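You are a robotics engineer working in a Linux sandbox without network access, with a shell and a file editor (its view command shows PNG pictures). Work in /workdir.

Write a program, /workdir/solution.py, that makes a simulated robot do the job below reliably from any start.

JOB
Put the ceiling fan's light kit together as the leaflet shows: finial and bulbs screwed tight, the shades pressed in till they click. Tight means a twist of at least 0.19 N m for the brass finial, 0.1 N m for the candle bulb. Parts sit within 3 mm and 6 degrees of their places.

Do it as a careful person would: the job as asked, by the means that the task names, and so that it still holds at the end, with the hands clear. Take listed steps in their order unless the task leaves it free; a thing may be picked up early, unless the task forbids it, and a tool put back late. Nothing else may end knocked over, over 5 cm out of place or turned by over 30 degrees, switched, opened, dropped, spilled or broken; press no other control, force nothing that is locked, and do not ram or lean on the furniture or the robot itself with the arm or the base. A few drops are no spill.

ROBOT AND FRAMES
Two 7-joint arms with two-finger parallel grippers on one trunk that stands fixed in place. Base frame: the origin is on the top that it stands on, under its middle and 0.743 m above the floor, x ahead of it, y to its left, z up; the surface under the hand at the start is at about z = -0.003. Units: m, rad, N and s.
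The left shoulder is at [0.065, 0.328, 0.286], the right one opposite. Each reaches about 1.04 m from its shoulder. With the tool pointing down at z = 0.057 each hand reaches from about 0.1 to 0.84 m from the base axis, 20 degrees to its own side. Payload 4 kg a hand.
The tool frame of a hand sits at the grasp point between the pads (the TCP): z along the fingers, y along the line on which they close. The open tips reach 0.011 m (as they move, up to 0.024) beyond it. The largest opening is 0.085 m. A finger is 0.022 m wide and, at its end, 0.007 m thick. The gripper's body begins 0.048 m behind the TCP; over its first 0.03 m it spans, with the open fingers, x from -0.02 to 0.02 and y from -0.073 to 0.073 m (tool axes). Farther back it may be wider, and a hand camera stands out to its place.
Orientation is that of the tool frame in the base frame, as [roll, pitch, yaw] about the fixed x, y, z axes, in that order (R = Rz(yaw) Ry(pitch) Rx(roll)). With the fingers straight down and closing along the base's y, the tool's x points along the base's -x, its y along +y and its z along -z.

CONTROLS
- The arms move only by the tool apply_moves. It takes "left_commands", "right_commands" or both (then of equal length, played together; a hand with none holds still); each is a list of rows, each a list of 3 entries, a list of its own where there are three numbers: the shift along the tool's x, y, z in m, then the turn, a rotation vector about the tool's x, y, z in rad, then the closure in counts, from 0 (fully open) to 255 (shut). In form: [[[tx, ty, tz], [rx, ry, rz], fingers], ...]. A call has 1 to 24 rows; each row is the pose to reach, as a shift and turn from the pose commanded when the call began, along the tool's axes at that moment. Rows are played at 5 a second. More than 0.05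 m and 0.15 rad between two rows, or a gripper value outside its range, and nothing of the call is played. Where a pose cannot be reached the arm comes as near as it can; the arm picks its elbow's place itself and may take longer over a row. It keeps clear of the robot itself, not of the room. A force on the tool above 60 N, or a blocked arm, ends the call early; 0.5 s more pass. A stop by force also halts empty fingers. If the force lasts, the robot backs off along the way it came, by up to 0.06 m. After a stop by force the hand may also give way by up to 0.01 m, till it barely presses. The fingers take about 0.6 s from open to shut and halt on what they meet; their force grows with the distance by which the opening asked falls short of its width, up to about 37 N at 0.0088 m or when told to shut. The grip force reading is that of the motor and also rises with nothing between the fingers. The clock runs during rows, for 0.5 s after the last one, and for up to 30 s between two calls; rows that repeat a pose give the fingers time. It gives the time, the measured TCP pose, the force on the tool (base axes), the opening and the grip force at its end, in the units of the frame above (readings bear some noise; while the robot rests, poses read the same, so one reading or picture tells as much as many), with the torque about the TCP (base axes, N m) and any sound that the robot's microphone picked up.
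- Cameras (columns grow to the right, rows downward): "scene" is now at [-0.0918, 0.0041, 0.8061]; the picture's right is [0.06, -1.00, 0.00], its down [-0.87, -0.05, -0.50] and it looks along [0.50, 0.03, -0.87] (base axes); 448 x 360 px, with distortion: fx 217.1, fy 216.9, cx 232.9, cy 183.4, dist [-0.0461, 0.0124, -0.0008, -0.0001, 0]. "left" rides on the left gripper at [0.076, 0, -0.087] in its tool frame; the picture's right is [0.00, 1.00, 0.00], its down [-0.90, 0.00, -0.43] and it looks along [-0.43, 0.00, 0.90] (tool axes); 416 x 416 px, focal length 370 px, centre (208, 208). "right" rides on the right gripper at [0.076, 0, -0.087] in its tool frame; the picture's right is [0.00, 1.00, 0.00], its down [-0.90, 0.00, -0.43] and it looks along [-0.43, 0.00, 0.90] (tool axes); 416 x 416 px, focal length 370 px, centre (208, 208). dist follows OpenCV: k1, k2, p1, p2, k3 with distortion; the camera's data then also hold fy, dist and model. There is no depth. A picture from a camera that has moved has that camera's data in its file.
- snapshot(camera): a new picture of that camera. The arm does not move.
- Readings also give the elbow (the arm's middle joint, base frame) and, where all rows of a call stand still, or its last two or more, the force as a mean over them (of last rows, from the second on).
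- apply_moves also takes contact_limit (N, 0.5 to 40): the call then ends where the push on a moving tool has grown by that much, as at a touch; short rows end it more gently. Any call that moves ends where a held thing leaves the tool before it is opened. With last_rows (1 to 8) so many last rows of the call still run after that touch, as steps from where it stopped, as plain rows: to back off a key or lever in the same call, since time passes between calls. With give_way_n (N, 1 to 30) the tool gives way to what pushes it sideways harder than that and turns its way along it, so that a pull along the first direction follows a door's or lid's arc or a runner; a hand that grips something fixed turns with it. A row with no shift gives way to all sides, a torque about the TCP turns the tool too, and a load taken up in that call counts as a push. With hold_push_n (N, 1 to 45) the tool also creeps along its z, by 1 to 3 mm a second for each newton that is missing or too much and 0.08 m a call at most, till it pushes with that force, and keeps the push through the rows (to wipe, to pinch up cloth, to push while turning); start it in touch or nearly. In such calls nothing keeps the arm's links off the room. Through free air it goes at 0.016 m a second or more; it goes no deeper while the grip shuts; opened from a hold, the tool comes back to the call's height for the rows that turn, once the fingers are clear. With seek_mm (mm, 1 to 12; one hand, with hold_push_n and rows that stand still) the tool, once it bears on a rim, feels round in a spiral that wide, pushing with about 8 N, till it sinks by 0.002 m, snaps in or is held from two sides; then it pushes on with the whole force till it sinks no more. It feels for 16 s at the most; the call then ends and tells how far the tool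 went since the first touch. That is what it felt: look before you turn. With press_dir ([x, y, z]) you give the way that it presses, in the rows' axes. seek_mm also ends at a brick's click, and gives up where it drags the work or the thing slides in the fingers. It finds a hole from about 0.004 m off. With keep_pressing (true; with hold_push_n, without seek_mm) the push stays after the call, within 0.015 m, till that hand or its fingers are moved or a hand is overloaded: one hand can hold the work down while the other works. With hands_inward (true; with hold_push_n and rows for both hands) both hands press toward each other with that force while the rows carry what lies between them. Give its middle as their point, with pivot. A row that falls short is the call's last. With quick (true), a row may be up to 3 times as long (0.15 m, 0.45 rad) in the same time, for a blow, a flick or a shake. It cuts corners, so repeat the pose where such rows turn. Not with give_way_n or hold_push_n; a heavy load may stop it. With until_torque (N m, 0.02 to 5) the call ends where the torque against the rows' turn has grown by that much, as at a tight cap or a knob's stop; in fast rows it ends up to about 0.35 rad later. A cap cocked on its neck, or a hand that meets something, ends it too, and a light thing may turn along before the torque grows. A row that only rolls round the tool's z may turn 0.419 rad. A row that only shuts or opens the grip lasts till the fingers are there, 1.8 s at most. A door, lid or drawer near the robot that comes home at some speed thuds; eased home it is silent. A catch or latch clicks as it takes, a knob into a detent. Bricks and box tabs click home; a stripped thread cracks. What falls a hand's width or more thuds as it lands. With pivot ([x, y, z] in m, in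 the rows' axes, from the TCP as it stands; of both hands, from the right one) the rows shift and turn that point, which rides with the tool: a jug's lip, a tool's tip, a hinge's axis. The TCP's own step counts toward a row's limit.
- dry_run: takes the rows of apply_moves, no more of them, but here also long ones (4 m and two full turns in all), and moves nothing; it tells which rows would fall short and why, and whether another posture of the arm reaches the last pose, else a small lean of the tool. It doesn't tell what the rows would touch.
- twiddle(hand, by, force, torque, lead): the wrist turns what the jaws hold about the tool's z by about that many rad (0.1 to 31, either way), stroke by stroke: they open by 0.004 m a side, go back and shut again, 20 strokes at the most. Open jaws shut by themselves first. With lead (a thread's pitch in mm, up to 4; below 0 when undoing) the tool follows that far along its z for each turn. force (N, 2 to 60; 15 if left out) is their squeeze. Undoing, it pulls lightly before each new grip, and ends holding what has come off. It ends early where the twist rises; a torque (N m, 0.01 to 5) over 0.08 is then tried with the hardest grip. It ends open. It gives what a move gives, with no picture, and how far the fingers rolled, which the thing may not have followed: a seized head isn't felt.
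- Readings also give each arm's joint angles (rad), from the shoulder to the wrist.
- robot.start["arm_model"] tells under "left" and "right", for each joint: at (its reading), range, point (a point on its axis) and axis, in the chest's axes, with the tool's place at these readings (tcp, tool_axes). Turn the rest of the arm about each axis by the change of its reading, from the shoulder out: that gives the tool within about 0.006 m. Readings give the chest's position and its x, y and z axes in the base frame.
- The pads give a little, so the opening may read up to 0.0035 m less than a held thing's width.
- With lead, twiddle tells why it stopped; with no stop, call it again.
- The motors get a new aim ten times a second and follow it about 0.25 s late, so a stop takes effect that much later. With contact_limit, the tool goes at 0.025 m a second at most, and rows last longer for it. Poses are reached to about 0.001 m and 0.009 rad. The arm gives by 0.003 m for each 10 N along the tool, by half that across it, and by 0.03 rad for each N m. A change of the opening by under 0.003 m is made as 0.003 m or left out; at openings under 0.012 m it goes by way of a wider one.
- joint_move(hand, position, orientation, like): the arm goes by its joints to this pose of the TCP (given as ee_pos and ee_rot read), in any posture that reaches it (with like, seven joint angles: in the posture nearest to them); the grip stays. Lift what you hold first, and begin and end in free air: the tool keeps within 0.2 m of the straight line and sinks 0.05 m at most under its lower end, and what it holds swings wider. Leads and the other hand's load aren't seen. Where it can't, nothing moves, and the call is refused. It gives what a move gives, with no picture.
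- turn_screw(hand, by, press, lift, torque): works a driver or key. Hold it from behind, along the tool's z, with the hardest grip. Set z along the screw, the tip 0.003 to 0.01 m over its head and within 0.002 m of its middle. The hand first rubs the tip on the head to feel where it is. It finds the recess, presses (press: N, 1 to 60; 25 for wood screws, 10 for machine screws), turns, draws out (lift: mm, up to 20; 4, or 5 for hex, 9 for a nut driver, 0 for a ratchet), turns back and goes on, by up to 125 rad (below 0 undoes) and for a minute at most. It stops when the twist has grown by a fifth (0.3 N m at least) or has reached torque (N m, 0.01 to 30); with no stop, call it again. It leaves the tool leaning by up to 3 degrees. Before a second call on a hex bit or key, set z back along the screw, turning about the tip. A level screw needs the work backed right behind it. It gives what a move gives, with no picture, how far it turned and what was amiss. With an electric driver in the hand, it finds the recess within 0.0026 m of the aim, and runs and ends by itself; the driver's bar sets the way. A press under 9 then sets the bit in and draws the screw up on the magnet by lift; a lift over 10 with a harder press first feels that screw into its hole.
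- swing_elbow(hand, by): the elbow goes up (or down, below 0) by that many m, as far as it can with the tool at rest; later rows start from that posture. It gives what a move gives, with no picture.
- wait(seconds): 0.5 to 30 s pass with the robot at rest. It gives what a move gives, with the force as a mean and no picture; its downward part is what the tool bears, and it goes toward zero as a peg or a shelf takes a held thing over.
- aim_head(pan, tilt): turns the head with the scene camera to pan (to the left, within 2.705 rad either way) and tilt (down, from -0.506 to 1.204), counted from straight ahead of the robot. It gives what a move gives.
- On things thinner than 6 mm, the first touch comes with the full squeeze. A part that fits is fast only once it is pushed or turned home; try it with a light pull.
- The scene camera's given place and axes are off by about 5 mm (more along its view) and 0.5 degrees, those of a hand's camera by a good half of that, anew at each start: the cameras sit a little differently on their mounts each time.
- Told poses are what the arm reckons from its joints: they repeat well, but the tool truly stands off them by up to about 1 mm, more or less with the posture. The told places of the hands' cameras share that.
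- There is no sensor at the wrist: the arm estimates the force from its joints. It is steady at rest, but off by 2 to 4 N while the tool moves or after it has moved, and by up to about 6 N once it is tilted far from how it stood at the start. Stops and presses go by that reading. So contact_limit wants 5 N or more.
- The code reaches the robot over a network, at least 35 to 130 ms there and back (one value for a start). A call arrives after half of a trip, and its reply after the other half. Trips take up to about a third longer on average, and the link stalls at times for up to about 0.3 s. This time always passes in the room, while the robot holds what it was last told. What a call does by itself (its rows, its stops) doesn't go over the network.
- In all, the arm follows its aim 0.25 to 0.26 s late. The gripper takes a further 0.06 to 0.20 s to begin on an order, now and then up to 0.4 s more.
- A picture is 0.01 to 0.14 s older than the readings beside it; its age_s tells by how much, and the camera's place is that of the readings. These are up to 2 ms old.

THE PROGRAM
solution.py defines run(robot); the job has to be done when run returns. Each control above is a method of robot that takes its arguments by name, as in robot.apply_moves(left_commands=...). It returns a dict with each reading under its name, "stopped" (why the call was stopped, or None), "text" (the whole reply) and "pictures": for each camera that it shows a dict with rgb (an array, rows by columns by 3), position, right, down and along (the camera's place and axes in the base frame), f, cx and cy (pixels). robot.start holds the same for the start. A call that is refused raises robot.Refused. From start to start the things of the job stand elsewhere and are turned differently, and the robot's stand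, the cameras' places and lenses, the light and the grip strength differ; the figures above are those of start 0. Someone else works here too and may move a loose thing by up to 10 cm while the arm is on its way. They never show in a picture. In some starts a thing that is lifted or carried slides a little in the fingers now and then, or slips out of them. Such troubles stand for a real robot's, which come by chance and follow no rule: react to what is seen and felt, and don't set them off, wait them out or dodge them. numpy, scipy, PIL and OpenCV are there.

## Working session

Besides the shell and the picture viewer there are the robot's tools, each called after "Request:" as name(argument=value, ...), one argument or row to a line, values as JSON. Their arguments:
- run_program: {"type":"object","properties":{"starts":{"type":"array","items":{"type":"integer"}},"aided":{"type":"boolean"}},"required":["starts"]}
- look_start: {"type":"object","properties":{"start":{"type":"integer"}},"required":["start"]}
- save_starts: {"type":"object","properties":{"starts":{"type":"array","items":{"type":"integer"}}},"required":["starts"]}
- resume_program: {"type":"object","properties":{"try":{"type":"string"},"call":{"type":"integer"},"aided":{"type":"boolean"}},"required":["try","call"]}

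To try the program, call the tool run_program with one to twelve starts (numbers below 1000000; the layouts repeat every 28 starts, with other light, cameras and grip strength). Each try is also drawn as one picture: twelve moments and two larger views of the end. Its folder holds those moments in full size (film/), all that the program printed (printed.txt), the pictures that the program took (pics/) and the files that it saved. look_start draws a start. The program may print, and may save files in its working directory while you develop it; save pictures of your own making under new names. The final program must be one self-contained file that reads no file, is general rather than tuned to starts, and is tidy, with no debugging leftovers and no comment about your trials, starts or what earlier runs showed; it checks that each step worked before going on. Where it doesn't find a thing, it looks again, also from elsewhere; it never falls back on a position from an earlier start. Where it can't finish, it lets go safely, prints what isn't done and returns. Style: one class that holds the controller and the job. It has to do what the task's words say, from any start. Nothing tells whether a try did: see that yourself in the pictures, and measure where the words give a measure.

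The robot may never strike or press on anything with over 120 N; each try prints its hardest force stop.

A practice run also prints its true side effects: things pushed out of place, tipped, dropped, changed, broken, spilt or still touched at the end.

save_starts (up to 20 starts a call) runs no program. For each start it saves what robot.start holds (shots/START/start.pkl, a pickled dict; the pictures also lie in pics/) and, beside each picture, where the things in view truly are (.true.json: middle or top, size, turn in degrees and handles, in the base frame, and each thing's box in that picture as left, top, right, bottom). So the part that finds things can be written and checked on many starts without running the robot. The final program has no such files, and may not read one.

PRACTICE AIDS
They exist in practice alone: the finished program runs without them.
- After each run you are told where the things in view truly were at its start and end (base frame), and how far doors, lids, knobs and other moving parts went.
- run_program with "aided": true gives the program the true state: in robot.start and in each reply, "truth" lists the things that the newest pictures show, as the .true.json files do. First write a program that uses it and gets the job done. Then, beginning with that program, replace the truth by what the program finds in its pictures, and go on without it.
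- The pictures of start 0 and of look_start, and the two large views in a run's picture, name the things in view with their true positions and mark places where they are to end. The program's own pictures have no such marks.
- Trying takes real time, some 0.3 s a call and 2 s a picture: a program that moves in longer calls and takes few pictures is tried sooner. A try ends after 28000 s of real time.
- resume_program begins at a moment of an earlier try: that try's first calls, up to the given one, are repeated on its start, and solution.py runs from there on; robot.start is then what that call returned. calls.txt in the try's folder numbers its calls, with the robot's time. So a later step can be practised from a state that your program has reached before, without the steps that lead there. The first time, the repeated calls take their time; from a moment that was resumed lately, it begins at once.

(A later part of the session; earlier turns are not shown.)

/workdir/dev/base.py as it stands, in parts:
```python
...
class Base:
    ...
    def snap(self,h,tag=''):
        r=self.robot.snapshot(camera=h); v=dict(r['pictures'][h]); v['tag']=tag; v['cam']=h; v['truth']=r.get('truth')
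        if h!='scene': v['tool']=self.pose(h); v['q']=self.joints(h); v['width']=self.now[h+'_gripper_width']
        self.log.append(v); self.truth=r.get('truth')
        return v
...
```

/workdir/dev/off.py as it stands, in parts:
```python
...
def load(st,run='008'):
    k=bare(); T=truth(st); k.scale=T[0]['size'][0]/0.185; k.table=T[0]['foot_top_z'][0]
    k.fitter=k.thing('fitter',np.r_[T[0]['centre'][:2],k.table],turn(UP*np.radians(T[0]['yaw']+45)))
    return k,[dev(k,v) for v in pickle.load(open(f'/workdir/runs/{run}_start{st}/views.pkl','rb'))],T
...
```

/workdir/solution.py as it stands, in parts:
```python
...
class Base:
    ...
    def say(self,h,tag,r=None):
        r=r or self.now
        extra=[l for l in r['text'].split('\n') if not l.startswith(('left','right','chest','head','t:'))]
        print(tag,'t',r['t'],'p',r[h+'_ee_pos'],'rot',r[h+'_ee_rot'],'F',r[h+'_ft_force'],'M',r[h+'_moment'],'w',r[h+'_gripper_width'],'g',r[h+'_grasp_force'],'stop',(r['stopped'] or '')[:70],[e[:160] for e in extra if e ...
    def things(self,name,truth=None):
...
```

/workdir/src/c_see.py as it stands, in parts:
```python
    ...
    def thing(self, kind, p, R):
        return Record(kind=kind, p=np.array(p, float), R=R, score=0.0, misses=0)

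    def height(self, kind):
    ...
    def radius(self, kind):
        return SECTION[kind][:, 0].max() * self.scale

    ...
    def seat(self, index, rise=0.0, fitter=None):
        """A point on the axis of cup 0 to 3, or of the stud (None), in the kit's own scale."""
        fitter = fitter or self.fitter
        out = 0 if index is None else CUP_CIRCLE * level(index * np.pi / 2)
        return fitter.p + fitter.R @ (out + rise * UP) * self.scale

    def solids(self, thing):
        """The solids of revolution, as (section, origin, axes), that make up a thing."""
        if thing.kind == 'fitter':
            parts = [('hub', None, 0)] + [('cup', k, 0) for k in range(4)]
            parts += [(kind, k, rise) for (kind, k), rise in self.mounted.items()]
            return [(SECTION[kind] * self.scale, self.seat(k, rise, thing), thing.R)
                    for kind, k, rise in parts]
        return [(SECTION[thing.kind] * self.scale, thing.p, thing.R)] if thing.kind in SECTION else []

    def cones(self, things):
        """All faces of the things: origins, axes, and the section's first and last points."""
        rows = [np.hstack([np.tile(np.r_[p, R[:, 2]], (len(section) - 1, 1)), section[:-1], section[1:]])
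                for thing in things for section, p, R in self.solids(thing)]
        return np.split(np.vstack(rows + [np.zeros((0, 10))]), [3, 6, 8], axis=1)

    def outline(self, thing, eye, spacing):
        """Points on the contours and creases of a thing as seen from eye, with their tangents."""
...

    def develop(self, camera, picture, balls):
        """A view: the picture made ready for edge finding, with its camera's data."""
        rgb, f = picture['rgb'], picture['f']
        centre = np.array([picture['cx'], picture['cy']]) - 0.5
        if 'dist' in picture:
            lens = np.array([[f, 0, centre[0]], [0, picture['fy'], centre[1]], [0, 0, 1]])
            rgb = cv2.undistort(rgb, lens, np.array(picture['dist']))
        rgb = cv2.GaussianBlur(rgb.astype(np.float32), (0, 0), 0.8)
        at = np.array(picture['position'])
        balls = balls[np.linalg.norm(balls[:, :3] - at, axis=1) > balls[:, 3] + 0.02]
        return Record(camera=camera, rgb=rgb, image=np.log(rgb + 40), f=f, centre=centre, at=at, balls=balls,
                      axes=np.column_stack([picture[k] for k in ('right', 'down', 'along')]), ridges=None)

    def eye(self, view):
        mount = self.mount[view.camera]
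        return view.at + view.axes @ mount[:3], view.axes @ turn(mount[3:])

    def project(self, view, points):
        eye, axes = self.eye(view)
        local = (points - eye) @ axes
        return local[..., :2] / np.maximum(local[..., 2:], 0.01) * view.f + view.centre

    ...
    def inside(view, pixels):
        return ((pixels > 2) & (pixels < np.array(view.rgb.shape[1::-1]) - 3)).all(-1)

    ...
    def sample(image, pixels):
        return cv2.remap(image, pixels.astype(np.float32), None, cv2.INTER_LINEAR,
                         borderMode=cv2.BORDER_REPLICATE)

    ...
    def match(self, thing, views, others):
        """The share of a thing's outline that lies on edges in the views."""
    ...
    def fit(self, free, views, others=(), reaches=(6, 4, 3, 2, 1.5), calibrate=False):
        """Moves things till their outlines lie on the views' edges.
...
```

View /workdir/tmp/v.png

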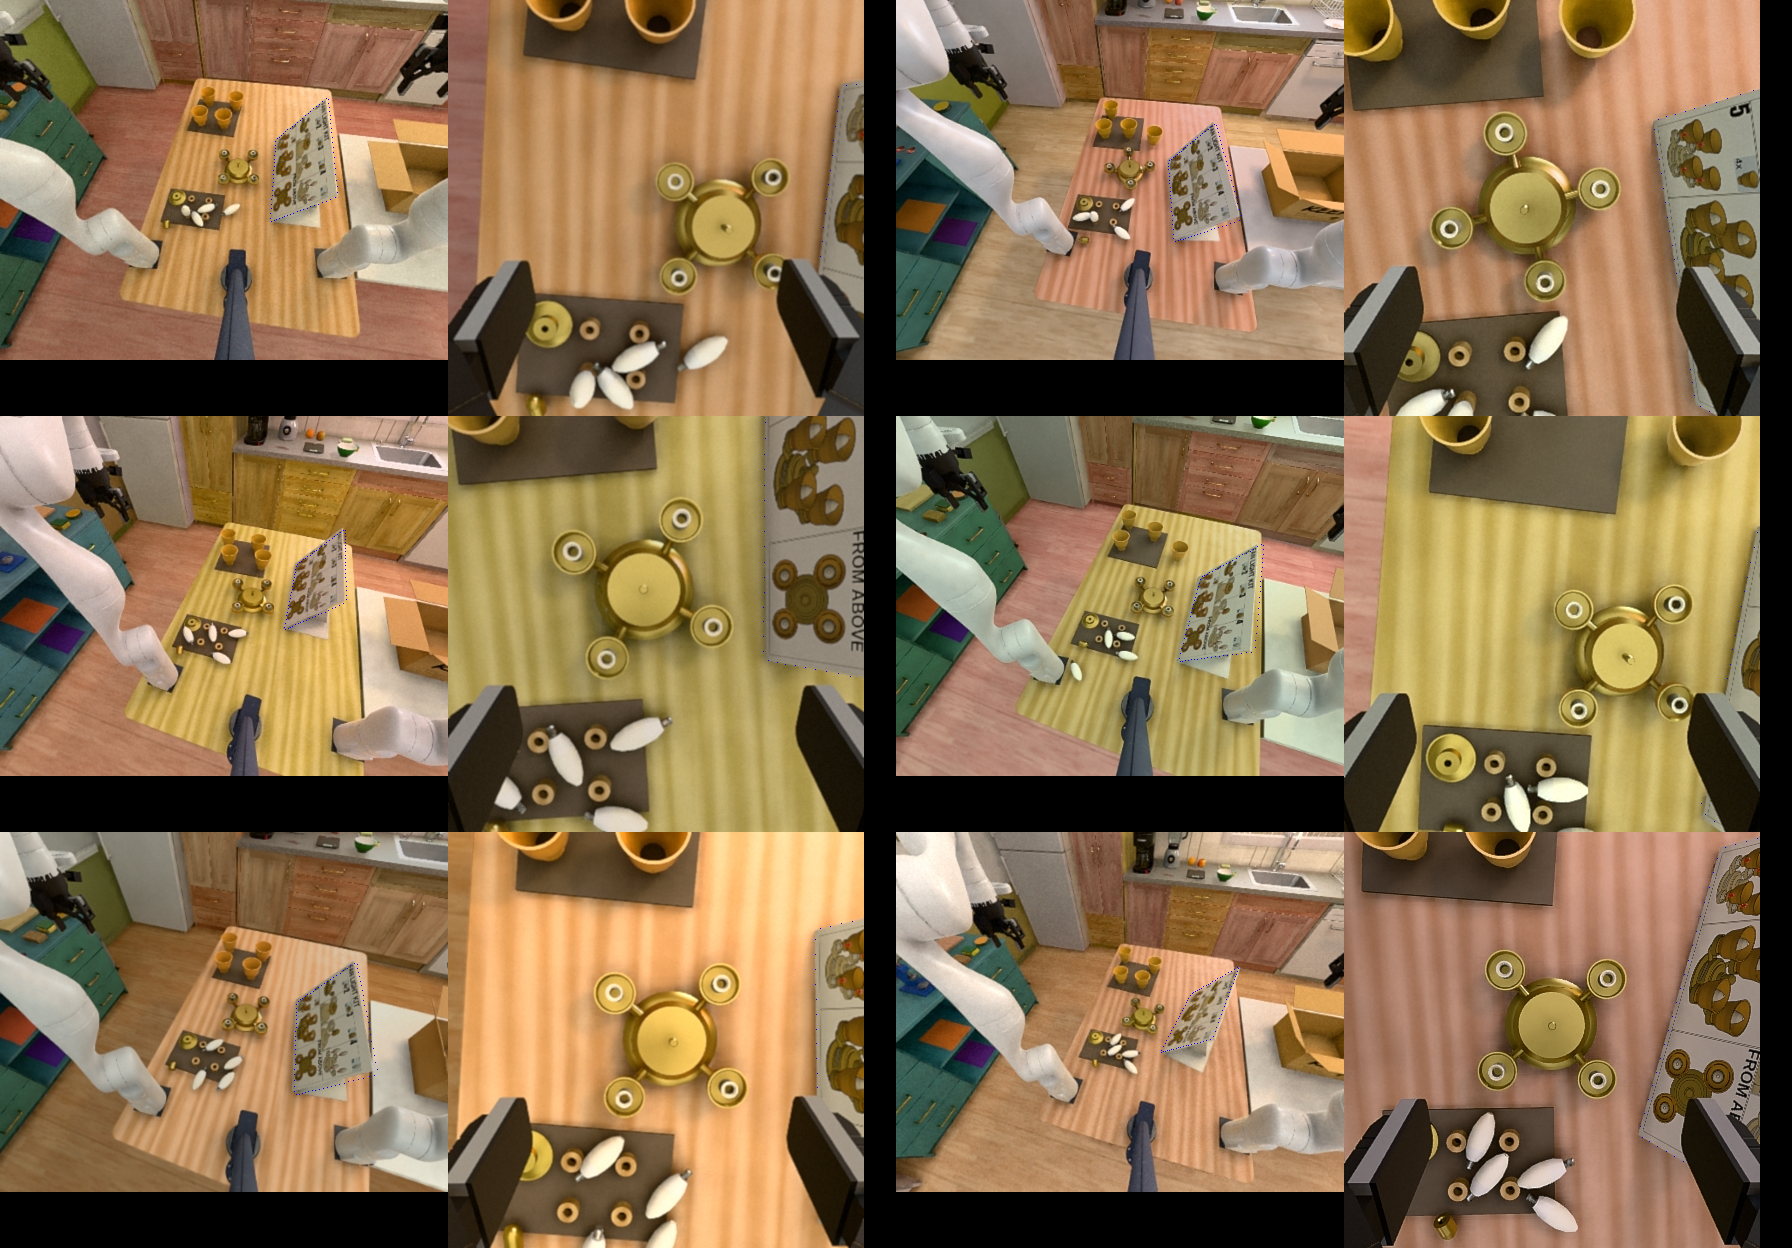

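```bash
cd /workdir && cp -r src /tmp/src_old && cat > src/a_head.py <<'EOF'
"""Puts a ceiling fan's light kit together: cover, finial, four bulbs, four shades.

Every part is a solid of revolution, and is found by matching its outline to the edges in
the hands' pictures. One hand fetches a part and sets it in while the other watches. Then
one hand holds the fitter while the other screws, or a hand presses till the click.
"""
import itertools
from types import SimpleNamespace as Record

import cv2
import numpy as np
from scipy.sparse.csgraph import dijkstra
from scipy.spatial.distance import cdist
from scipy.spatial.transform import Rotation

HANDS = ('left', 'right')
OTHER = {'left': 'right', 'right': 'left'}
UP = np.array([0.0, 0.0, 1.0])
DOWN_AXES = np.array([[0.0, 1, 0], [1, 0, 0], [0, 0, -1]])
NO_BALLS = np.zeros((0, 4))

# Sections as (radius, height) in mm for a kit of scale 1, from below outward, up and inward.
SECTION = {name: np.array(points) / 1000 for name, points in {
    'hub': [(0, 0), (66.1, 0), (66.1, 6.9), (51.7, 12), (51.7, 37.5), (44.4, 47.7), (4, 47.7), (4, 83.7),
            (0, 83.7)],
    'cup': [(0, 39), (26.2, 39), (26.2, 53.7), (23.9, 53.7), (22.2, 50.8), (22.2, 41), (10.8, 41),
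            (10.8, 63.7), (5.9, 63.7), (5.9, 48), (0, 48)],
    'cover': [(5, 0), (35.9, 0), (35.9, 2.9), (33, 6), (16.9, 11), (16.9, 21.7), (5.2, 21.7), (5.2, 0)],
    'finial': [(0, 13), (4.6, 13), (4.6, 0), (12.9, 0), (12.9, 21.3), (11.7, 26.9), (8.3, 31.9),
               (3.9, 34.9), (0, 34.9)],
    'bulb': [(0, 0), (5.4, 0), (5.4, 14.9), (8.8, 14.9), (14, 26.8), (15.6, 37), (16, 47.9), (15.3, 59.7),
             (10.8, 74.9), (3.7, 85.8), (0, 85.8)],
    'shade': [(18, 0), (21.2, 0), (21.2, 15.4), (28, 24.3), (33.9, 34.6), (36.9, 62.3), (43.4, 83.8),
              (39.6, 83.8), (34.5, 62), (31, 34), (17.8, 15), (17.8, 0)],
    'holder': [(6, 0), (13.5, 0), (13.5, 16.4), (6.1, 16.4), (6.1, 0)],
    'column': [(0, 0), (47, 0), (47, 170), (70, 230), (70, 330), (0, 330)],
    'mast': [(0, 0), (62, 0), (62, 25), (45, 30), (45, 250), (20, 900), (0, 900)],
}.items()}
CUP_CIRCLE = 0.0942
LEAFLET = np.array([[-0.21, 0, 0.003], [0.21, 0, 0.003], [0.21, -0.148, 0.26], [-0.21, -0.148, 0.26]])

# The leaflet's steps: each kind of part with its seats, the stud (None) or the cups.
SEATS = {'cover': [None], 'finial': [None], 'bulb': range(4), 'shade': range(4)}
# How high over the fitter's foot a part's lower end is: where it first may touch, on the
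# seat's rim, dropped in, and home.
RISE = {'cover': Record(top=0.0837, rim=0.056, dropped=0.0477, home=0.0477),
        'finial': Record(top=0.0837, rim=0.0837, dropped=0.0788, home=0.0694),
        'bulb': Record(top=0.0637, rim=0.0637, dropped=0.0554, home=0.049),
        'shade': Record(top=0.135, rim=0.052, dropped=0.0432, home=0.0422)}
THREAD = {'finial': 0.0015, 'bulb': 0.0025}
# Where the pads meet a part (radius, height), how thick it is there, how its wall flares, and
# by how many degrees the hand may lean off the part's axis.
GRIP = {'cover': Record(out=0, up=0.0175, width=0.0338, flare=0, leans=(0, 15, 30, 45)),
        'finial': Record(out=0, up=0.014, width=0.0258, flare=0, leans=(0, 20, 35, 45, 55, 65, 75, 90, 115)),
        'bulb': Record(out=0, up=0.048, width=0.032, flare=0, leans=(0, 20, 35, 45, 55, 65, 75, 90, 115)),
        'shade': Record(out=0.0383, up=0.073, width=0.004, flare=0.245, leans=range(-90, 91, 15))}
# Places on a pad: across it, and back from the finger's tip.
PAD_SPOTS = np.array([(0, 0.005), (0, 0.0065), (0, 0.008), (0, 0.011), (0, 0.015), (0.003, 0.008),
                      (-0.003, 0.008), (0.0045, 0.0065), (-0.0045, 0.0065), (0.006, 0.005), (-0.006, 0.005)])

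# How far a first guess may be off along and about a thing's own axes, in m and rad.
SPREAD = {'fitter': [0.01, 0.01, 0.001, 0, 0, 0.1], 'leaflet': [0.02, 0.02, 0.002, 0, 0, 0.1],
          'holder': [0.005, 0.005, 0.001, 0, 0, 0], 'cover': [0.005, 0.005, 0.004, 0.05, 0.05, 0],
          'finial': [0.004, 0.004, 0.004, 0.2, 0.2, 0], 'bulb': [0.005, 0.005, 0.005, 0.2, 0.2, 0],
          'shade': [0.005, 0.005, 0.004, 0.1, 0.1, 0]}
SEEN = 0.45
SEARCH_SPOTS = np.array([(0.2, 0.2, 0), (0.8, 0.2, 0), (0.5, 0.2, 0), (0.2, -0.1, 0), (0.8, -0.1, 0),
                         (0.5, -0.05, 0), (0.05, 0.15, 0)])

OPEN = 0.085
PADS = 30
ROOM = 0.025
JOINT_WEIGHTS = np.array([1, 1, 1, 0.7, 0.35, 0.4, 0.15])
CAMERA_AT = np.array([0.076, 0, -0.087])
CAMERA_AXES = np.array([[0, -0.9026, -0.4305], [1, 0, 0], [0, -0.4305, 0.9026]])


def unit(v):
    return v / (np.linalg.norm(v, axis=-1, keepdims=True) + 1e-12)


def turn(vector):
    return Rotation.from_rotvec(vector).as_matrix()


def rotation_vector(matrix):
    return Rotation.from_matrix(matrix).as_rotvec()


def level(angle):
    return np.stack([np.cos(angle), np.sin(angle), np.zeros_like(angle, float)], -1)


def frame(z, x):
    """Axes with the given z, and with x as near to the given one as can be."""
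    z = unit(z)
    x = unit(x - z * (z @ x))
    return np.column_stack([x, np.cross(z, x), z])


def around(count):
    return np.arange(count) * 2 * np.pi / count


def spins(count):
    return turn(np.outer(around(count), UP))


def righting(axis):
    """The shortest turn that sets an axis upright."""
    return turn(unit(np.cross(axis, UP)) * np.arccos(np.clip(axis[2], -1, 1)))


def tip_reach(width):
    """How far the finger tips reach beyond the TCP at this opening."""
    return np.sqrt(0.0571 ** 2 - (width / 2 - 0.0054) ** 2) - 0.0324


def hand_balls(width):
    """Balls (x, y, z, radius in the tool frame) that stand for a hand; the pads come first."""
    tip, half = tip_reach(width), width / 2
    balls = [(x, side * (half + 0.0035), tip - z, 0.0035) for side in (-1, 1)
             for x in (-0.008, 0, 0.008) for z in (0.003, 0.011, 0.019, 0.027, 0.035)]
    for side in (-1, 1):
        balls += [(0, side * (half + 0.011), tip - 0.036, 0.011),
                  (0, side * (half + 0.018), tip - 0.052, 0.017),
                  (0, side * (0.04 + width / 6), -0.068, 0.022)]
    return np.array(balls + [(0, 0, -0.076, 0.028), (0, 0, -0.11, 0.045), (0, 0, -0.16, 0.047),
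                             (0.076, 0, -0.095, 0.033), (0.055, 0, -0.13, 0.03)])


class LightKit:
    """The controller and the job. A step that goes wrong raises RuntimeError and is tried anew."""

    def __init__(self, robot):
        self.robot, self.now = robot, robot.start
        self.arms = {hand: self.stretched_arm(hand) for hand in HANDS}
        self.closure = {hand: 0 for hand in HANDS}
        self.held = {hand: None for hand in HANDS}
        self.claimed = {hand: NO_BALLS for hand in HANDS}
        self.mount = {hand: np.zeros(6) for hand in HANDS}
        self.scale, self.table, self.floor = 1.0, 0.0, 0.27
        self.fixed = [self.thing('mast', np.zeros(3), np.eye(3))]
        self.fixed += [self.thing('column', arm.base * [1, 1, 0], np.eye(3)) for arm in self.arms.values()]
        self.fitter, self.loose, self.mounted, self.done = None, [], {}, set()
        self.hints, self.clicks = [], 0
        self.random = np.random.default_rng(0)
EOF
cat > src/b_arm.py <<'EOF'

    # ------------------------------------------------------------------ readings and moves

    def call(self, control, **arguments):
        self.now = getattr(self.robot, control)(**arguments)
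        self.clicks += any(word in str(self.now.get('heard')) for word in ('snap', 'click'))
        return self.now['stopped']

    def pose(self, hand):
        return np.array(self.now[hand + '_ee_pos']), Rotation.from_euler('xyz', self.now[hand + '_ee_rot']).as_matrix()

    def joints(self, hand):
        return np.array(self.now[hand + '_joint angles'])

    def opening(self, hand):
        return self.now[hand + '_gripper_width']

    def play(self, hand, shifts, twists, **limits):
        rows = [[shift.tolist(), twist.tolist(), self.closure[hand]] for shift, twist in zip(shifts, twists)]
        return self.call('apply_moves', **{hand + '_commands': rows}, **limits)

    def grip(self, hand, width):
        closure = int(np.clip(round(255 * (1 - width / OPEN)), 0, 255))
        if closure != self.closure[hand]:
            self.closure[hand] = closure
            self.play(hand, np.zeros((2, 3)), np.zeros((2, 3)))

    def move(self, hand, p, R, step=0.03, **limits):
        """Takes the tool straight to a pose; with limits, tells whether they stopped it."""
        here, axes = self.pose(hand)
        shift, twist = axes.T @ (p - here), rotation_vector(axes.T @ R)
        count = int(np.clip(np.ceil(max(np.linalg.norm(shift) / step, np.linalg.norm(twist) / 0.12)), 1, 24))
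        shares = np.arange(1, count + 1)[:, None] / count
        stopped = self.play(hand, shares * shift, shares * twist, **limits)
        self.check_grip(hand)
        if stopped and not limits:
            raise RuntimeError(f'the {hand} arm was stopped: {stopped}')
        return stopped

    def check_grip(self, hand):
        part = self.held[hand]
        if part and abs(self.opening(hand) / (GRIP[part.kind].width * self.scale) - 1) > 0.25:
            if part.kind != 'shade' or not 0.0015 < self.opening(hand) < 0.012:
                self.held[hand] = None
                self.hints.append(self.pose(hand)[0])
                raise RuntimeError(f'the {part.kind} is not between the fingers')

    # ------------------------------------------------------------------ the arms' geometry

    def stretched_arm(self, hand):
        """An arm's joint axes and links with all its joints at zero, when it points straight up."""
        model = {key: np.array(value) for key, value in self.now['arm_model'][hand].items()}
        R, axes, links = np.eye(3), [], []
        for at, axis, link in zip(model['at'], model['axis'], np.diff(np.vstack([model['point'], model['tcp']]), axis=0)):
            R = R @ turn(-at * axis)
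            axes.append(np.round(R @ axis))
            links.append(R @ link)
        return Record(base=model['point'][0] + self.now['chest position'], axes=np.array(axes),
                      links=np.array(links), tool=R @ model['tool_axes'].T, ranges=model['range'])

    def links(self, hand, q):
        """For each posture, the places of the joints and the TCP, and the tool's axes."""
        arm = self.arms[hand]
        R, points = np.eye(3), [np.tile(arm.base, (len(q), 1))]
        for angles, axis, link in zip(q.T, arm.axes, arm.links):
            R = R @ turn(np.outer(angles, axis))
            points.append(points[-1] + R @ link)
        return np.stack(points, 1), R @ arm.tool

    def postures(self, hand, p, R):
        """For each pose, the two postures with the elbow up: the wrist bent one way and the other."""
        arm = self.arms[hand]
        neck, upper, fore, wrist = np.add.reduceat(arm.links[:, 2], [0, 1, 3, 5])
        x, y, z = (p - wrist * R[:, :, 2] - arm.base - neck * UP).T
        elbow = np.arccos(np.clip((x * x + y * y + z * z - upper ** 2 - fore ** 2) / (2 * upper * fore), -1, 1))
        swing = np.arctan2(y, x)
        lean = np.arctan2(np.hypot(x, y), z) - np.arctan2(fore * np.sin(elbow), upper + fore * np.cos(elbow))
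        rest = turn(np.outer(-lean - elbow, [0, 1, 0])) @ turn(np.outer(-swing, UP)) @ R @ arm.tool.T
        return arm.axes.sum(1) * np.array([
            np.column_stack([swing, lean, 0 * x, elbow, np.arctan2(way * rest[:, 1, 2], way * rest[:, 0, 2]),
                             way * np.arccos(np.clip(rest[:, 2, 2], -1, 1)),
                             np.arctan2(way * rest[:, 2, 1], -way * rest[:, 2, 0])]) for way in (1, -1)])

    def leeway(self, hand, q):
        """How far each posture keeps from the joints' ends and from a stretched elbow."""
        low, high = self.arms[hand].ranges.T
        return np.minimum(np.minimum(q - low, high - q).min(-1), q[..., 3] - 0.25)

    def arm_balls(self, hand, q, width, load=None):
        """For each posture, balls that stand for the hand, what it holds and the arm."""
        joints, R = self.links(hand, q)
        local = hand_balls(width)
        for section, p, axes in self.solids(load) if load else []:
            skin = (section[:, :1, None] * level(around(6)) + section[:, 1:, None] * UP).reshape(-1, 3)
            local = np.vstack([local, np.column_stack([p + skin @ axes.T, np.full(len(skin), 0.004)])])
        points, radii = [joints[:, 7:] + np.einsum('nij,bj->nbi', R, local[:, :3])], [local[:, 3]]
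        for first, last, shares, sizes in ((1, 3, (0.3, 0.48, 0.66, 0.83, 1), (0.06, 0.055, 0.055, 0.07, 0.08)),
                                           (3, 5, (0.25, 0.5, 0.75, 1), (0.065, 0.05, 0.05, 0.065)),
                                           (5, 7, (0.17, 0.33), (0.055, 0.045))):
            points.append(joints[:, [first]] + np.array(shares)[:, None] * (joints[:, [last]] - joints[:, [first]]))
            radii.append(sizes)
        return np.dstack([np.hstack(points), np.tile(np.concatenate(radii), (len(q), 1))])

    def standing_balls(self, hand, load=None):
        return self.arm_balls(hand, self.joints(hand)[None], self.opening(hand), load)[0]

    def clearance(self, hand, balls, alone=False):
        """How far each of an arm's balls keeps from the room, the things and, unless alone, the other arm."""
        ground = self.floor + np.clip(1.5 * (np.abs(balls[..., 1]) - 0.5), 0, 0.27 - self.floor)
        gap = np.minimum(self.gaps(balls, self.things()), balls[..., 2] - balls[..., 3] - ground)
        if not alone:
            other = np.vstack([self.standing_balls(OTHER[hand], self.held[OTHER[hand]]), self.claimed[OTHER[hand]]])
            apart = (cdist(balls.reshape(-1, 4)[:, :3], other[:, :3]) - other[:, 3]).min(1)
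            gap = np.minimum(gap, apart.reshape(gap.shape) - balls[..., 3] - 0.01)
        return gap

    def stances(self, hand, stops, R, width, alone=True, overlap=0.0):
        """Rates tool axes with which the hand is to pass straight through some stops.

        Gives for each the posture at its first stop, and its merit: 0 at best, and minus
        infinity where it can't be done. The pads may seem to overlap things by that much.
        """
        q = np.array([self.postures(hand, np.broadcast_to(p, (len(R), 3)), R) for p in stops])
        leeway = self.leeway(hand, q).min(0)
        able = (leeway > 0.12) & (np.ptp(q, axis=0).max(-1) < 1.2)
        merit = np.full(able.shape, -np.inf)
        if able.any():
            gap = np.min([self.clearance(hand, self.arm_balls(hand, at[able], width), alone) for at in q], 0)
            clear = (gap[:, :PADS].min(1) > -overlap) & (gap[:, PADS:].min(1) > 0.001)
            merit[able] = np.where(clear, 100 * (gap[:, PADS + 7:].min(1) - ROOM), -np.inf)
        merit -= 5 * np.maximum(0.5 - leeway, 0) + 10 * np.maximum(0.4 - np.abs(q[..., 5]).min(0), 0)
        merit -= 0.5 * np.linalg.norm((q[0] - self.joints(hand)) * JOINT_WEIGHTS, axis=-1)
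        return q[0][merit.argmax(0), np.arange(len(R))], merit.max(0)

    # ------------------------------------------------------------------ ways through the air

    def route(self, hand, goal):
        """Postures through which the arm gets to the goal clear of everything, or None."""
        def gaps(q):
            return self.clearance(hand, self.arm_balls(hand, q, self.opening(hand), self.held[hand]))

        def passable(one, two):
            count = 3 + int(np.abs((nodes[one] - nodes[two]) * JOINT_WEIGHTS).sum() / 0.04)
            gap = gaps(np.linspace(nodes[one], nodes[two], count))
            return np.all(gap.min(1) > min(gap[0].min(), gap[-1].min()) - 0.004)

        ends = np.array([self.joints(hand), goal])
        joints, R = self.links(hand, ends)
        vias = [self.postures(hand, joints[:, 7] + lift * UP - back * R[:, :, 2], R).reshape(-1, 7)
                for lift, back in ((0.05, 0), (0.12, 0), (0.22, 0), (0.03, 0.07), (0.1, 0.1))]
        vias.append(np.linspace(*ends, 150) + self.random.normal(size=(150, 7)) * [0.4, 0.35, 0, 0.35, 0.5, 0.5, 0.7])
        vias = np.vstack(vias)
        nodes = np.vstack([ends, vias[(self.leeway(hand, vias) > 0.1) & (gaps(vias).min(1) > ROOM - 0.004)]])
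        costs, passed = cdist(nodes * JOINT_WEIGHTS, nodes * JOINT_WEIGHTS) + 0.2, set()
        for _ in range(600):
            lengths, onward = dijkstra(costs, indices=1, return_predecessors=True)
            if np.isinf(lengths[0]):
                break
            path = [0]
            while path[-1] != 1 and ((path[-1], onward[path[-1]]) in passed or passable(path[-1], onward[path[-1]])):
                passed.add((path[-1], onward[path[-1]]))
                path.append(onward[path[-1]])
            if path[-1] == 1:
                return nodes[path[1:]]
            costs[path[-1], onward[path[-1]]] = costs[onward[path[-1]], path[-1]] = np.inf
        return None

    def swing(self, hand, goal, halvings=3):
        """Moves the joints evenly to a posture, in legs on which the tool goes nearly straight."""
        q = np.linspace(self.joints(hand), goal, 9)
        joints, R = self.links(hand, q)
        tcp = joints[:, 7]
        sinks = min(tcp[0, 2], tcp[-1, 2]) - tcp[:, 2].min()
        strays = np.linalg.norm(tcp - np.linspace(tcp[0], tcp[-1], 9), axis=1).max()
        if not halvings or sinks < 0.035 and strays < 0.15:
            try:
                stopped = self.call('joint_move', hand=hand, position=tcp[-1].tolist(), like=goal.tolist(),
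                                    orientation=Rotation.from_matrix(R[-1]).as_euler('xyz').tolist())
            except self.robot.Refused as refusal:
                if not halvings:
                    raise RuntimeError(f'the {hand} arm can not go on: {refusal}') from None
            else:
                self.check_grip(hand)
                if stopped:
                    raise RuntimeError(f'the {hand} arm was stopped: {stopped}')
                return
        self.swing(hand, q[4], halvings - 1)
        self.swing(hand, goal, halvings - 1)

    def travel(self, hand, goals, merits=(0,)):
        """Goes to the best of the postures to which there is a way, and tells which that is."""
        for choice in np.argsort(merits)[::-1][:4]:
            way = self.route(hand, goals[choice]) if np.isfinite(merits[choice]) else None
            if way is not None:
                for posture in way:
                    self.swing(hand, posture)
                return choice
        raise RuntimeError(f'there is no clear way for the {hand} arm')

    def park(self, hand):
        """Takes an arm up and out to its own side."""
        arm = self.arms[hand]
        rest = np.array([0.55 * np.sign(arm.base[1]), -0.1, 0, 1.5, 0, 1.6, 0]) * arm.axes.sum(1)
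        rest[6] = np.clip(self.joints(hand)[6], -2, 2)
        self.claimed[hand] = NO_BALLS
        if np.abs(self.joints(hand) - rest).max() > 0.2:
            self.travel(hand, [rest])
EOF
python3 - <<'EOF'
import re
s=open('/workdir/src/c_see.py').read()
s=s.replace('''        return Record(kind=kind, p=np.array(p, float), R=R, score=0.0, misses=0)
''','''        return Record(kind=kind, p=np.array(p, float), R=R, score=0.0)

    def things(self, but=None):
        return [t for t in self.fixed + self.loose + [self.fitter] if t is not None and t is not but]
''')
s=s.replace('''        return [(SECTION[thing.kind] * self.scale, thing.p, thing.R)] if thing.kind in SECTION else []
''','''        scale = 1 if thing.kind in ('column', 'mast') else self.scale
        return [(SECTION[thing.kind] * scale, thing.p, thing.R)] if thing.kind in SECTION else []
''')
a=s.index('    def develop('); b=s.index('    def eye(')
s=s[:a]+'''    def snap(self, hand):
        """A view: a hand's picture made ready for edge finding, with its camera's data."""
        picture = self.robot.snapshot(camera=hand)['pictures'][hand]
        rgb = cv2.GaussianBlur(picture['rgb'].astype(np.float32), (0, 0), 0.8)
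        at = np.array(picture['position'])
        balls = np.vstack([self.standing_balls(hand) for hand in HANDS])
        balls = balls[np.linalg.norm(balls[:, :3] - at, axis=1) > balls[:, 3] + 0.02]
        return Record(hand=hand, rgb=rgb, image=np.log(rgb + 40), ridges=None, balls=balls, at=at,
                      f=picture['f'], centre=np.array([picture['cx'], picture['cy']]) - 0.5,
                      axes=np.column_stack([picture[k] for k in ('right', 'down', 'along')]))

'''+s[b:]
s=s.replace('view.camera','view.hand')
open('/workdir/src/c_see.py','w').write(s)
EOF
python3 - <<'EOF'
import pickle,numpy as np
exec(open('/workdir/src/a_head.py').read()+open('/workdir/src/b_arm.py').read()+open('/workdir/src/c_see.py').read())
np.set_printoptions(precision=4,suppress=True,linewidth=170)
for st in (0,4,9):
    k=LightKit(Record(start=pickle.load(open(f'/workdir/shots/{st}/start.pkl','rb'))))
    for v in pickle.load(open(f'/workdir/runs/008_start{st}/views.pkl','rb'))[1:9]:
        if 'q' in v:
            J,R=k.links(v['cam'],v['q'][None]); q=k.postures(v['cam'],v['tool'][0][None],v['tool'][1][None])[:,0]
            print(v['cam'],(J[0,7]-v['tool'][0])*1e3,rotation_vector(R[0].T@v['tool'][1]),np.abs(q-v['q']).max(1).min())
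EOF
```

```text
left [ 0.0527 -0.087   0.0785] [ 0.001  -0.0001  0.001 ] 0.009373508363331895
left [0.3005 0.1163 0.2792] [-0.0003  0.     -0.0003] 0.031246574436652574
left [-0.002   0.0484  0.4099] [-0.0006  0.      0.0024] 0.060466345385523534
left [ 0.4919 -0.1172 -0.0959] [ 0.0008 -0.0002 -0.0013] 0.009
left [0.8047 0.7174 0.0339] [-0.0019 -0.0009  0.0012] 0.004384808811697671
left [-0.6225 -0.1448 -0.7577] [-0.0034 -0.0006 -0.0011] 0.038
left [-0.0913 -0.6438 -0.8902] [-0.0005  0.0022 -0.0008] 0.03268019125366395
left [-0.1416 -0.029  -0.3873] [-0.0013 -0.0004  0.0013] 0.066
left [-0.3691 -0.4544 -0.479 ] [-0.0002  0.0016 -0.0006] 0.003305075812007008
left [-0.0902 -0.3343  0.1342] [ 0.0007 -0.0003  0.0002] 0.098
left [ 0.396  -0.272   0.3346] [ 0.0001 -0.0004 -0.001 ] 0.06903619908045289
left [0.0448 0.2461 0.1216] [ 0.0003 -0.0008 -0.0008] 0.063
left [-0.354  -0.093  -0.2201] [ 0.0016  0.0001 -0.    ] 0.00410744263824625
left [-0.3345  0.0202  0.3847] [ 0.0001 -0.0005  0.0005] 0.044
left [ 0.3711 -0.2124  0.3403] [ 0.0023 -0.0004 -0.0021] 0.021640590504047097
left [-0.1358 -0.3054  0.0787] [ 0.0007 -0.0006  0.001 ] 0.058
left [ 0.5588 -0.4074  0.0668] [ 0.0005 -0.0023 -0.0004] 0.007
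left [ 0.1339 -0.2531  0.04  ] [ 0.0012  0.0002 -0.002 ] 0.087
left [ 0.3946 -0.2388 -0.3239] [0.0007 0.0007 0.0012] 0.04966050915619036
left [-0.05   -0.1971 -0.049 ] [-0.0004 -0.0002 -0.0002] 0.012
left [ 0.3183 -0.1603  0.3689] [0.0012 0.0002 0.0017] 0.019
left [-0.238  -0.1985 -0.3783] [-0.0005 -0.0011 -0.0013] 0.04
left [ 0.1892 -0.6613 -0.1177] [ 0.0014 -0.0002 -0.0006] 0.04861284443676134
left [ 0.1132 -0.7655  0.3648] [ 0.0015 -0.0004 -0.0014] 0.093
```

```bash
cd /workdir && python3 - <<'EOF'
s=open('/workdir/src/c_see.py').read()
a=s.index('    def cones(')
s=s[:a]+'''    def seated(self, kind, index):
        return self.thing(kind, self.seat(index, self.mounted[kind, index]), self.fitter.R)

    def load(self, hand):
        """What a hand holds, in the base frame."""
        (p, R), part = self.pose(hand), self.held[hand]
        return self.thing(part.kind, p + R @ part.p, R @ part.R)

    def as_held(self, part, p, R):
        return self.thing(part.kind, R.T @ (part.p - p), R.T @ part.R)

    def marks(self, thing):
        """A few points spread over a thing, to tell how well it is in sight."""
        if thing.kind == 'fitter':
            return np.array([self.seat(index, 0.06, thing) for index in (None, 0, 1, 2, 3)])
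        axis = np.linspace(thing.p, 2 * self.middle(thing) - thing.p, 3)
        return (axis[:, None] + 0.7 * self.radius(thing.kind) * level(around(5)) @ thing.R.T).reshape(-1, 3)

    def gaps(self, balls, things):
        """How far each ball keeps clear of the things, up to ROOM."""
        points, radii = balls[..., :3].reshape(-1, 3), balls[..., 3].ravel()
        gap = np.full(len(points), ROOM)
        for thing in things:
            if thing.kind == 'leaflet':
                x, y, z = ((points - thing.p) @ thing.R).T
                side = np.max([0.87 * y + 0.5 * z, z - 0.265, -0.98 * (y + 0.195) + 0.16 * z], 0)
                gap = np.minimum(gap, outside(np.abs(x) - 0.21, side) - radii - 0.01)
            for section, p, R in self.solids(thing):
                near = np.flatnonzero(cdist([p], points)[0] < np.hypot(*section.T).max() + radii + ROOM)
                x, y, h = ((points[near] - p) @ R).T
                rising = np.diff(section[:, 1]) > 0
                (r0, h0), (r1, h1) = section[:-1][rising].T[..., None], section[1:][rising].T[..., None]
                beside = np.hypot(x, y) - r0 - np.clip((h - h0) / (h1 - h0), 0, 1) * (r1 - r0)
                gap[near] = np.minimum(gap[near], outside(beside, np.maximum(h0 - h, h - h1)).min(0) - radii[near])
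        return gap.reshape(balls.shape[:-1])

'''+s[a:]
open('/workdir/src/c_see.py','w').write(s)
s=open('/workdir/src/a_head.py').read()
s=s.replace('''def tip_reach(''','''def outside(one, two):
    """The distance from a corner's region, given the distances beyond its two faces."""
    return np.sqrt(np.maximum(one, 0) ** 2 + np.maximum(two, 0) ** 2) + np.minimum(np.maximum(one, two), 0)


def tip_reach(''')
open('/workdir/src/a_head.py','w').write(s)
EOF
cat > src/d_find.py <<'EOF'

    def refit(self, thing, views, others, twists=(), shifts=()):
        """Fits a thing from where it is taken to be, and from there turned or shifted; keeps the best."""
        middle, half = self.middle(thing), self.height(thing.kind) / 2
        trials = [self.thing(thing.kind, thing.p + shift, thing.R) for shift in (0, *shifts)]
        trials += [self.thing(thing.kind, middle - half * R[:, 2], R) for R in (turn(t) @ thing.R for t in twists)]
        others = [t for t in others if t is not thing]
        for trial in trials:
            self.fit([(trial, SPREAD[thing.kind])], views, others)
            trial.score = self.match(trial, views, others)
        best = max(trials, key=lambda t: t.score)
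        if best.score > SEEN:
            vars(thing).update(vars(best))
        return best.score > SEEN

    # ------------------------------------------------------------------ finding things

    def ridges(self, view):
        """For twelve directions, how clear an edge across that direction lies near each pixel."""
        if view.ridges is None:
            dx, dy = (cv2.Sobel(view.image, cv2.CV_32F, *order, scale=0.125) for order in ((1, 0), (0, 1)))
            slope = np.array([np.linalg.norm(dx * np.cos(a) + dy * np.sin(a), axis=2) for a in around(24)[:12]])
            clear = np.maximum(slope - 1.5 * np.roll(slope, 6, 0) - 0.005, 0).astype(np.float32)
            view.ridges = np.array([cv2.GaussianBlur(cv2.dilate(c / (c + 0.04), None), (0, 0), 1) for c in clear])
        return view.ridges

    def rests(self, kind):
        """The ways a thing may rest: the height of its middle over the table, and its axes."""
        half = self.height(kind) / 2
        if kind in ('fitter', 'leaflet'):
            alike = kind == 'fitter' and all(index is None for _, index in self.mounted)
            return [(half, spins(120)[:30 if alike else 120])]
        rests = [(half + 0.005, [np.eye(3)])]
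        for rise, slope in {'finial': [(0.016, 0)], 'shade': [(0.039, 0.2)],
                            'bulb': [(0.02, 0), (0.024, 0.45), (0.024, -0.45)]}.get(kind, []):
            rests.append((rise, [frame(level(a) + slope * UP, UP) for a in around(30)]))
        return rests

    def coloured_like(self, kind, view, middles):
        """Whether the view shows that kind's colour at these places: how blue it is tells most."""
        def colours(points):
            pixels = self.project(view, points)
            return self.sample(view.rgb, pixels), self.inside(view, pixels).all(1)
        spread, least, most = {'bulb': (0.007, 0.72, 1), 'shade': (0.02, 0, 0.38), 'cover': (0.022, 0, 0.55),
                               'finial': (0.008, 0, 0.55), 'holder': (0.0095, 0.25, 0.8),
                               'fitter': (0.025, 0, 0.6), 'leaflet': (0.08, 0.55, 1)}[kind]
        middles = middles[:, None] + (kind == 'holder') * self.height(kind) / 2 * UP
        rgb, good = colours(middles + spread * level(around(7)))
        blue = np.percentile(rgb[..., 2] / (rgb.max(2) + 1), 85 if kind == 'leaflet' else 50, 1)
        light = np.median(rgb.max(2), 1)
        if kind == 'holder':
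            good &= colours(middles)[0][:, 0].max(1) < 0.65 * light
        return good & (blue >= least) & (blue <= most) & (light > (130 if kind == 'bulb' else 35))

    def guesses(self, kind, view, centre, span):
        """Poses near the centre in which a thing's outline meets the view's edges, best first."""
        step = 0.006 if kind == 'leaflet' else 0.003
        tile = np.stack(np.meshgrid(*[np.arange(-20, 20) * step] * 2, [0]), -1).reshape(-1, 3)
        count = int(np.ceil(span / (20 * step)))
        corners = (np.arange(count) - (count - 1) / 2) * 40 * step
        ridges, eye, found = self.ridges(view), self.eye(view)[0], []
        for x, y, (rise, turns) in itertools.product(corners, corners, self.rests(kind)):
            middle = np.array([centre[0] + x, centre[1] + y, self.table + rise])
            shifts = tile[self.coloured_like(kind, view, middle + tile)]
            for R in turns if len(shifts) else []:
                if kind == 'leaflet' and R[:, 1] @ (self.fitter.p - middle) < 0:
                    continue
                thing = self.thing(kind, middle - R[:, 2] * self.height(kind) / 2, R)
                points, tangents = self.outline(thing, eye, 0.008 if kind in ('fitter', 'shade') else 0.003)
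                keep = np.flatnonzero(~self.hidden(points, eye, [thing], NO_BALLS))
                keep = keep[::max(1, len(keep) // (80 if kind == 'fitter' else 32))]
                along = self.project(view, points[keep] + 1e-4 * tangents[keep]) - self.project(view, points[keep])
                way = np.round(np.arctan2(-along[:, 0], along[:, 1]) / np.pi * 12).astype(int) % 12
                pixels = self.project(view, points[keep] + shifts[:, None])
                seen = self.inside(view, pixels)
                pixels = ((pixels + 0.5) * seen[..., None]).astype(int)
                scores = np.mean(ridges[way, pixels[..., 1], pixels[..., 0]] * seen, 1)
                while scores.max() > 0.25:
                    best = shifts[scores.argmax()]
                    found.append((scores.max(), self.thing(kind, thing.p + best, R)))
                    scores[np.linalg.norm(shifts - best, axis=1) < 8 * step] = 0
        return [thing for _, thing in sorted(found, key=lambda pair: -pair[0])]

    def overlap(self, one, two):
        """Whether two things would have to share their room."""
        def core(thing):
            return np.array([np.r_[self.middle(thing) + k * self.height(thing.kind) * thing.R[:, 2], 0.005]
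                             for k in (-0.2, 0, 0.2)])
        if {one.kind, two.kind} == {'holder', 'bulb'} or np.linalg.norm(one.p - two.p) > 0.3:
            return False
        return any(a.kind != 'leaflet' and self.gaps(core(a), [b]).min() < 0 for a, b in ((one, two), (two, one)))

    def in_sight(self, thing, view, others):
        marks = self.marks(thing)
        hidden = self.hidden(marks, view.at, [t for t in others if t is not thing], view.balls)
        return np.mean(self.inside(view, self.project(view, marks)) & ~hidden) > 0.55

    def find(self, kind, views, centre, span, known):
        """The things of a kind that the views show near the centre, besides the known ones."""
        tried, fitted = [], []
        for guess in itertools.chain(*itertools.zip_longest(*[self.guesses(kind, v, centre, span) for v in views])):
            if guess is None or len(fitted) >= 16:
                continue
            heading = guess.R[:, 2 if kind in SECTION else 0]
            if any(np.linalg.norm(self.middle(guess) - p) < 0.015 and heading @ z > 0.5 for p, z in tried):
                continue
            tried.append((self.middle(guess), heading))
            if not any(self.overlap(guess, other) for other in known):
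                self.refit(guess, views, known)
                fitted.append(guess)
        found = []
        for thing in sorted(fitted, key=lambda t: -t.score):
            if thing.score > SEEN and not any(self.overlap(thing, other) for other in known + found):
                shown = [self.coloured_like(kind, view, self.middle(thing)[None])[0] for view in views
                         if kind == 'leaflet' or self.in_sight(thing, view, known)]
                if shown and np.mean(shown) >= 0.5:
                    found.append(thing)
        return found

    # ------------------------------------------------------------------ looking

    def look(self, hands, marks, distance, slope, views=(), but=None):
        """A new view of the marks from about that distance and slope, and from a side not seen yet."""
        target = marks.mean(0)
        slopes = np.repeat([0.3, 0.55, 0.8, 1.05, 1.3], 20)
        ways = np.cos(slopes)[:, None] * level(np.tile(around(20), 5)) + np.outer(np.sin(slopes), UP)
        worth = self.random.normal(0, 0.2, len(ways)) - 14 * (slopes - slope) ** 2
        for view in views:
            worth -= 9 * (ways @ unit(view.at - target)) ** 4
        way, roll, farther = (grid.ravel() for grid in np.meshgrid(range(len(ways)), range(6), [1, 1.25, 1.6]))
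        R = np.array([frame(-w, UP) for w in ways])[way] @ spins(12)[2 * roll + 1] @ CAMERA_AXES.T
        p = target + distance * farther[:, None] * ways[way] - R @ CAMERA_AT
        offers = []
        for hand in hands:
            balls = self.standing_balls(OTHER[hand])
            hidden = np.array([self.hidden(marks, target + distance * w, self.things(but), balls).mean() for w in ways])
            q, merit = self.stances(hand, [p], R, OPEN, alone=False, overlap=0.005 - ROOM)
            offers.append((hand, q, merit + (worth - 14 * hidden)[way] - 6 * (farther - 1)))
        hand, q, merit = max(offers, key=lambda offer: offer[2].max())
        self.travel(hand, q, merit)
        self.grip(hand, OPEN)
        return self.snap(hand)

    def look_twice(self, hands, marks, distance, slope, but=None):
        first = self.look(hands, marks, distance, slope, but=but)
        return [first, self.look([first.hand], marks, distance, slope, [first], but)]

    def free_hands(self):
        return [hand for hand in HANDS if not self.held[hand]]

    def lacking(self, kind):
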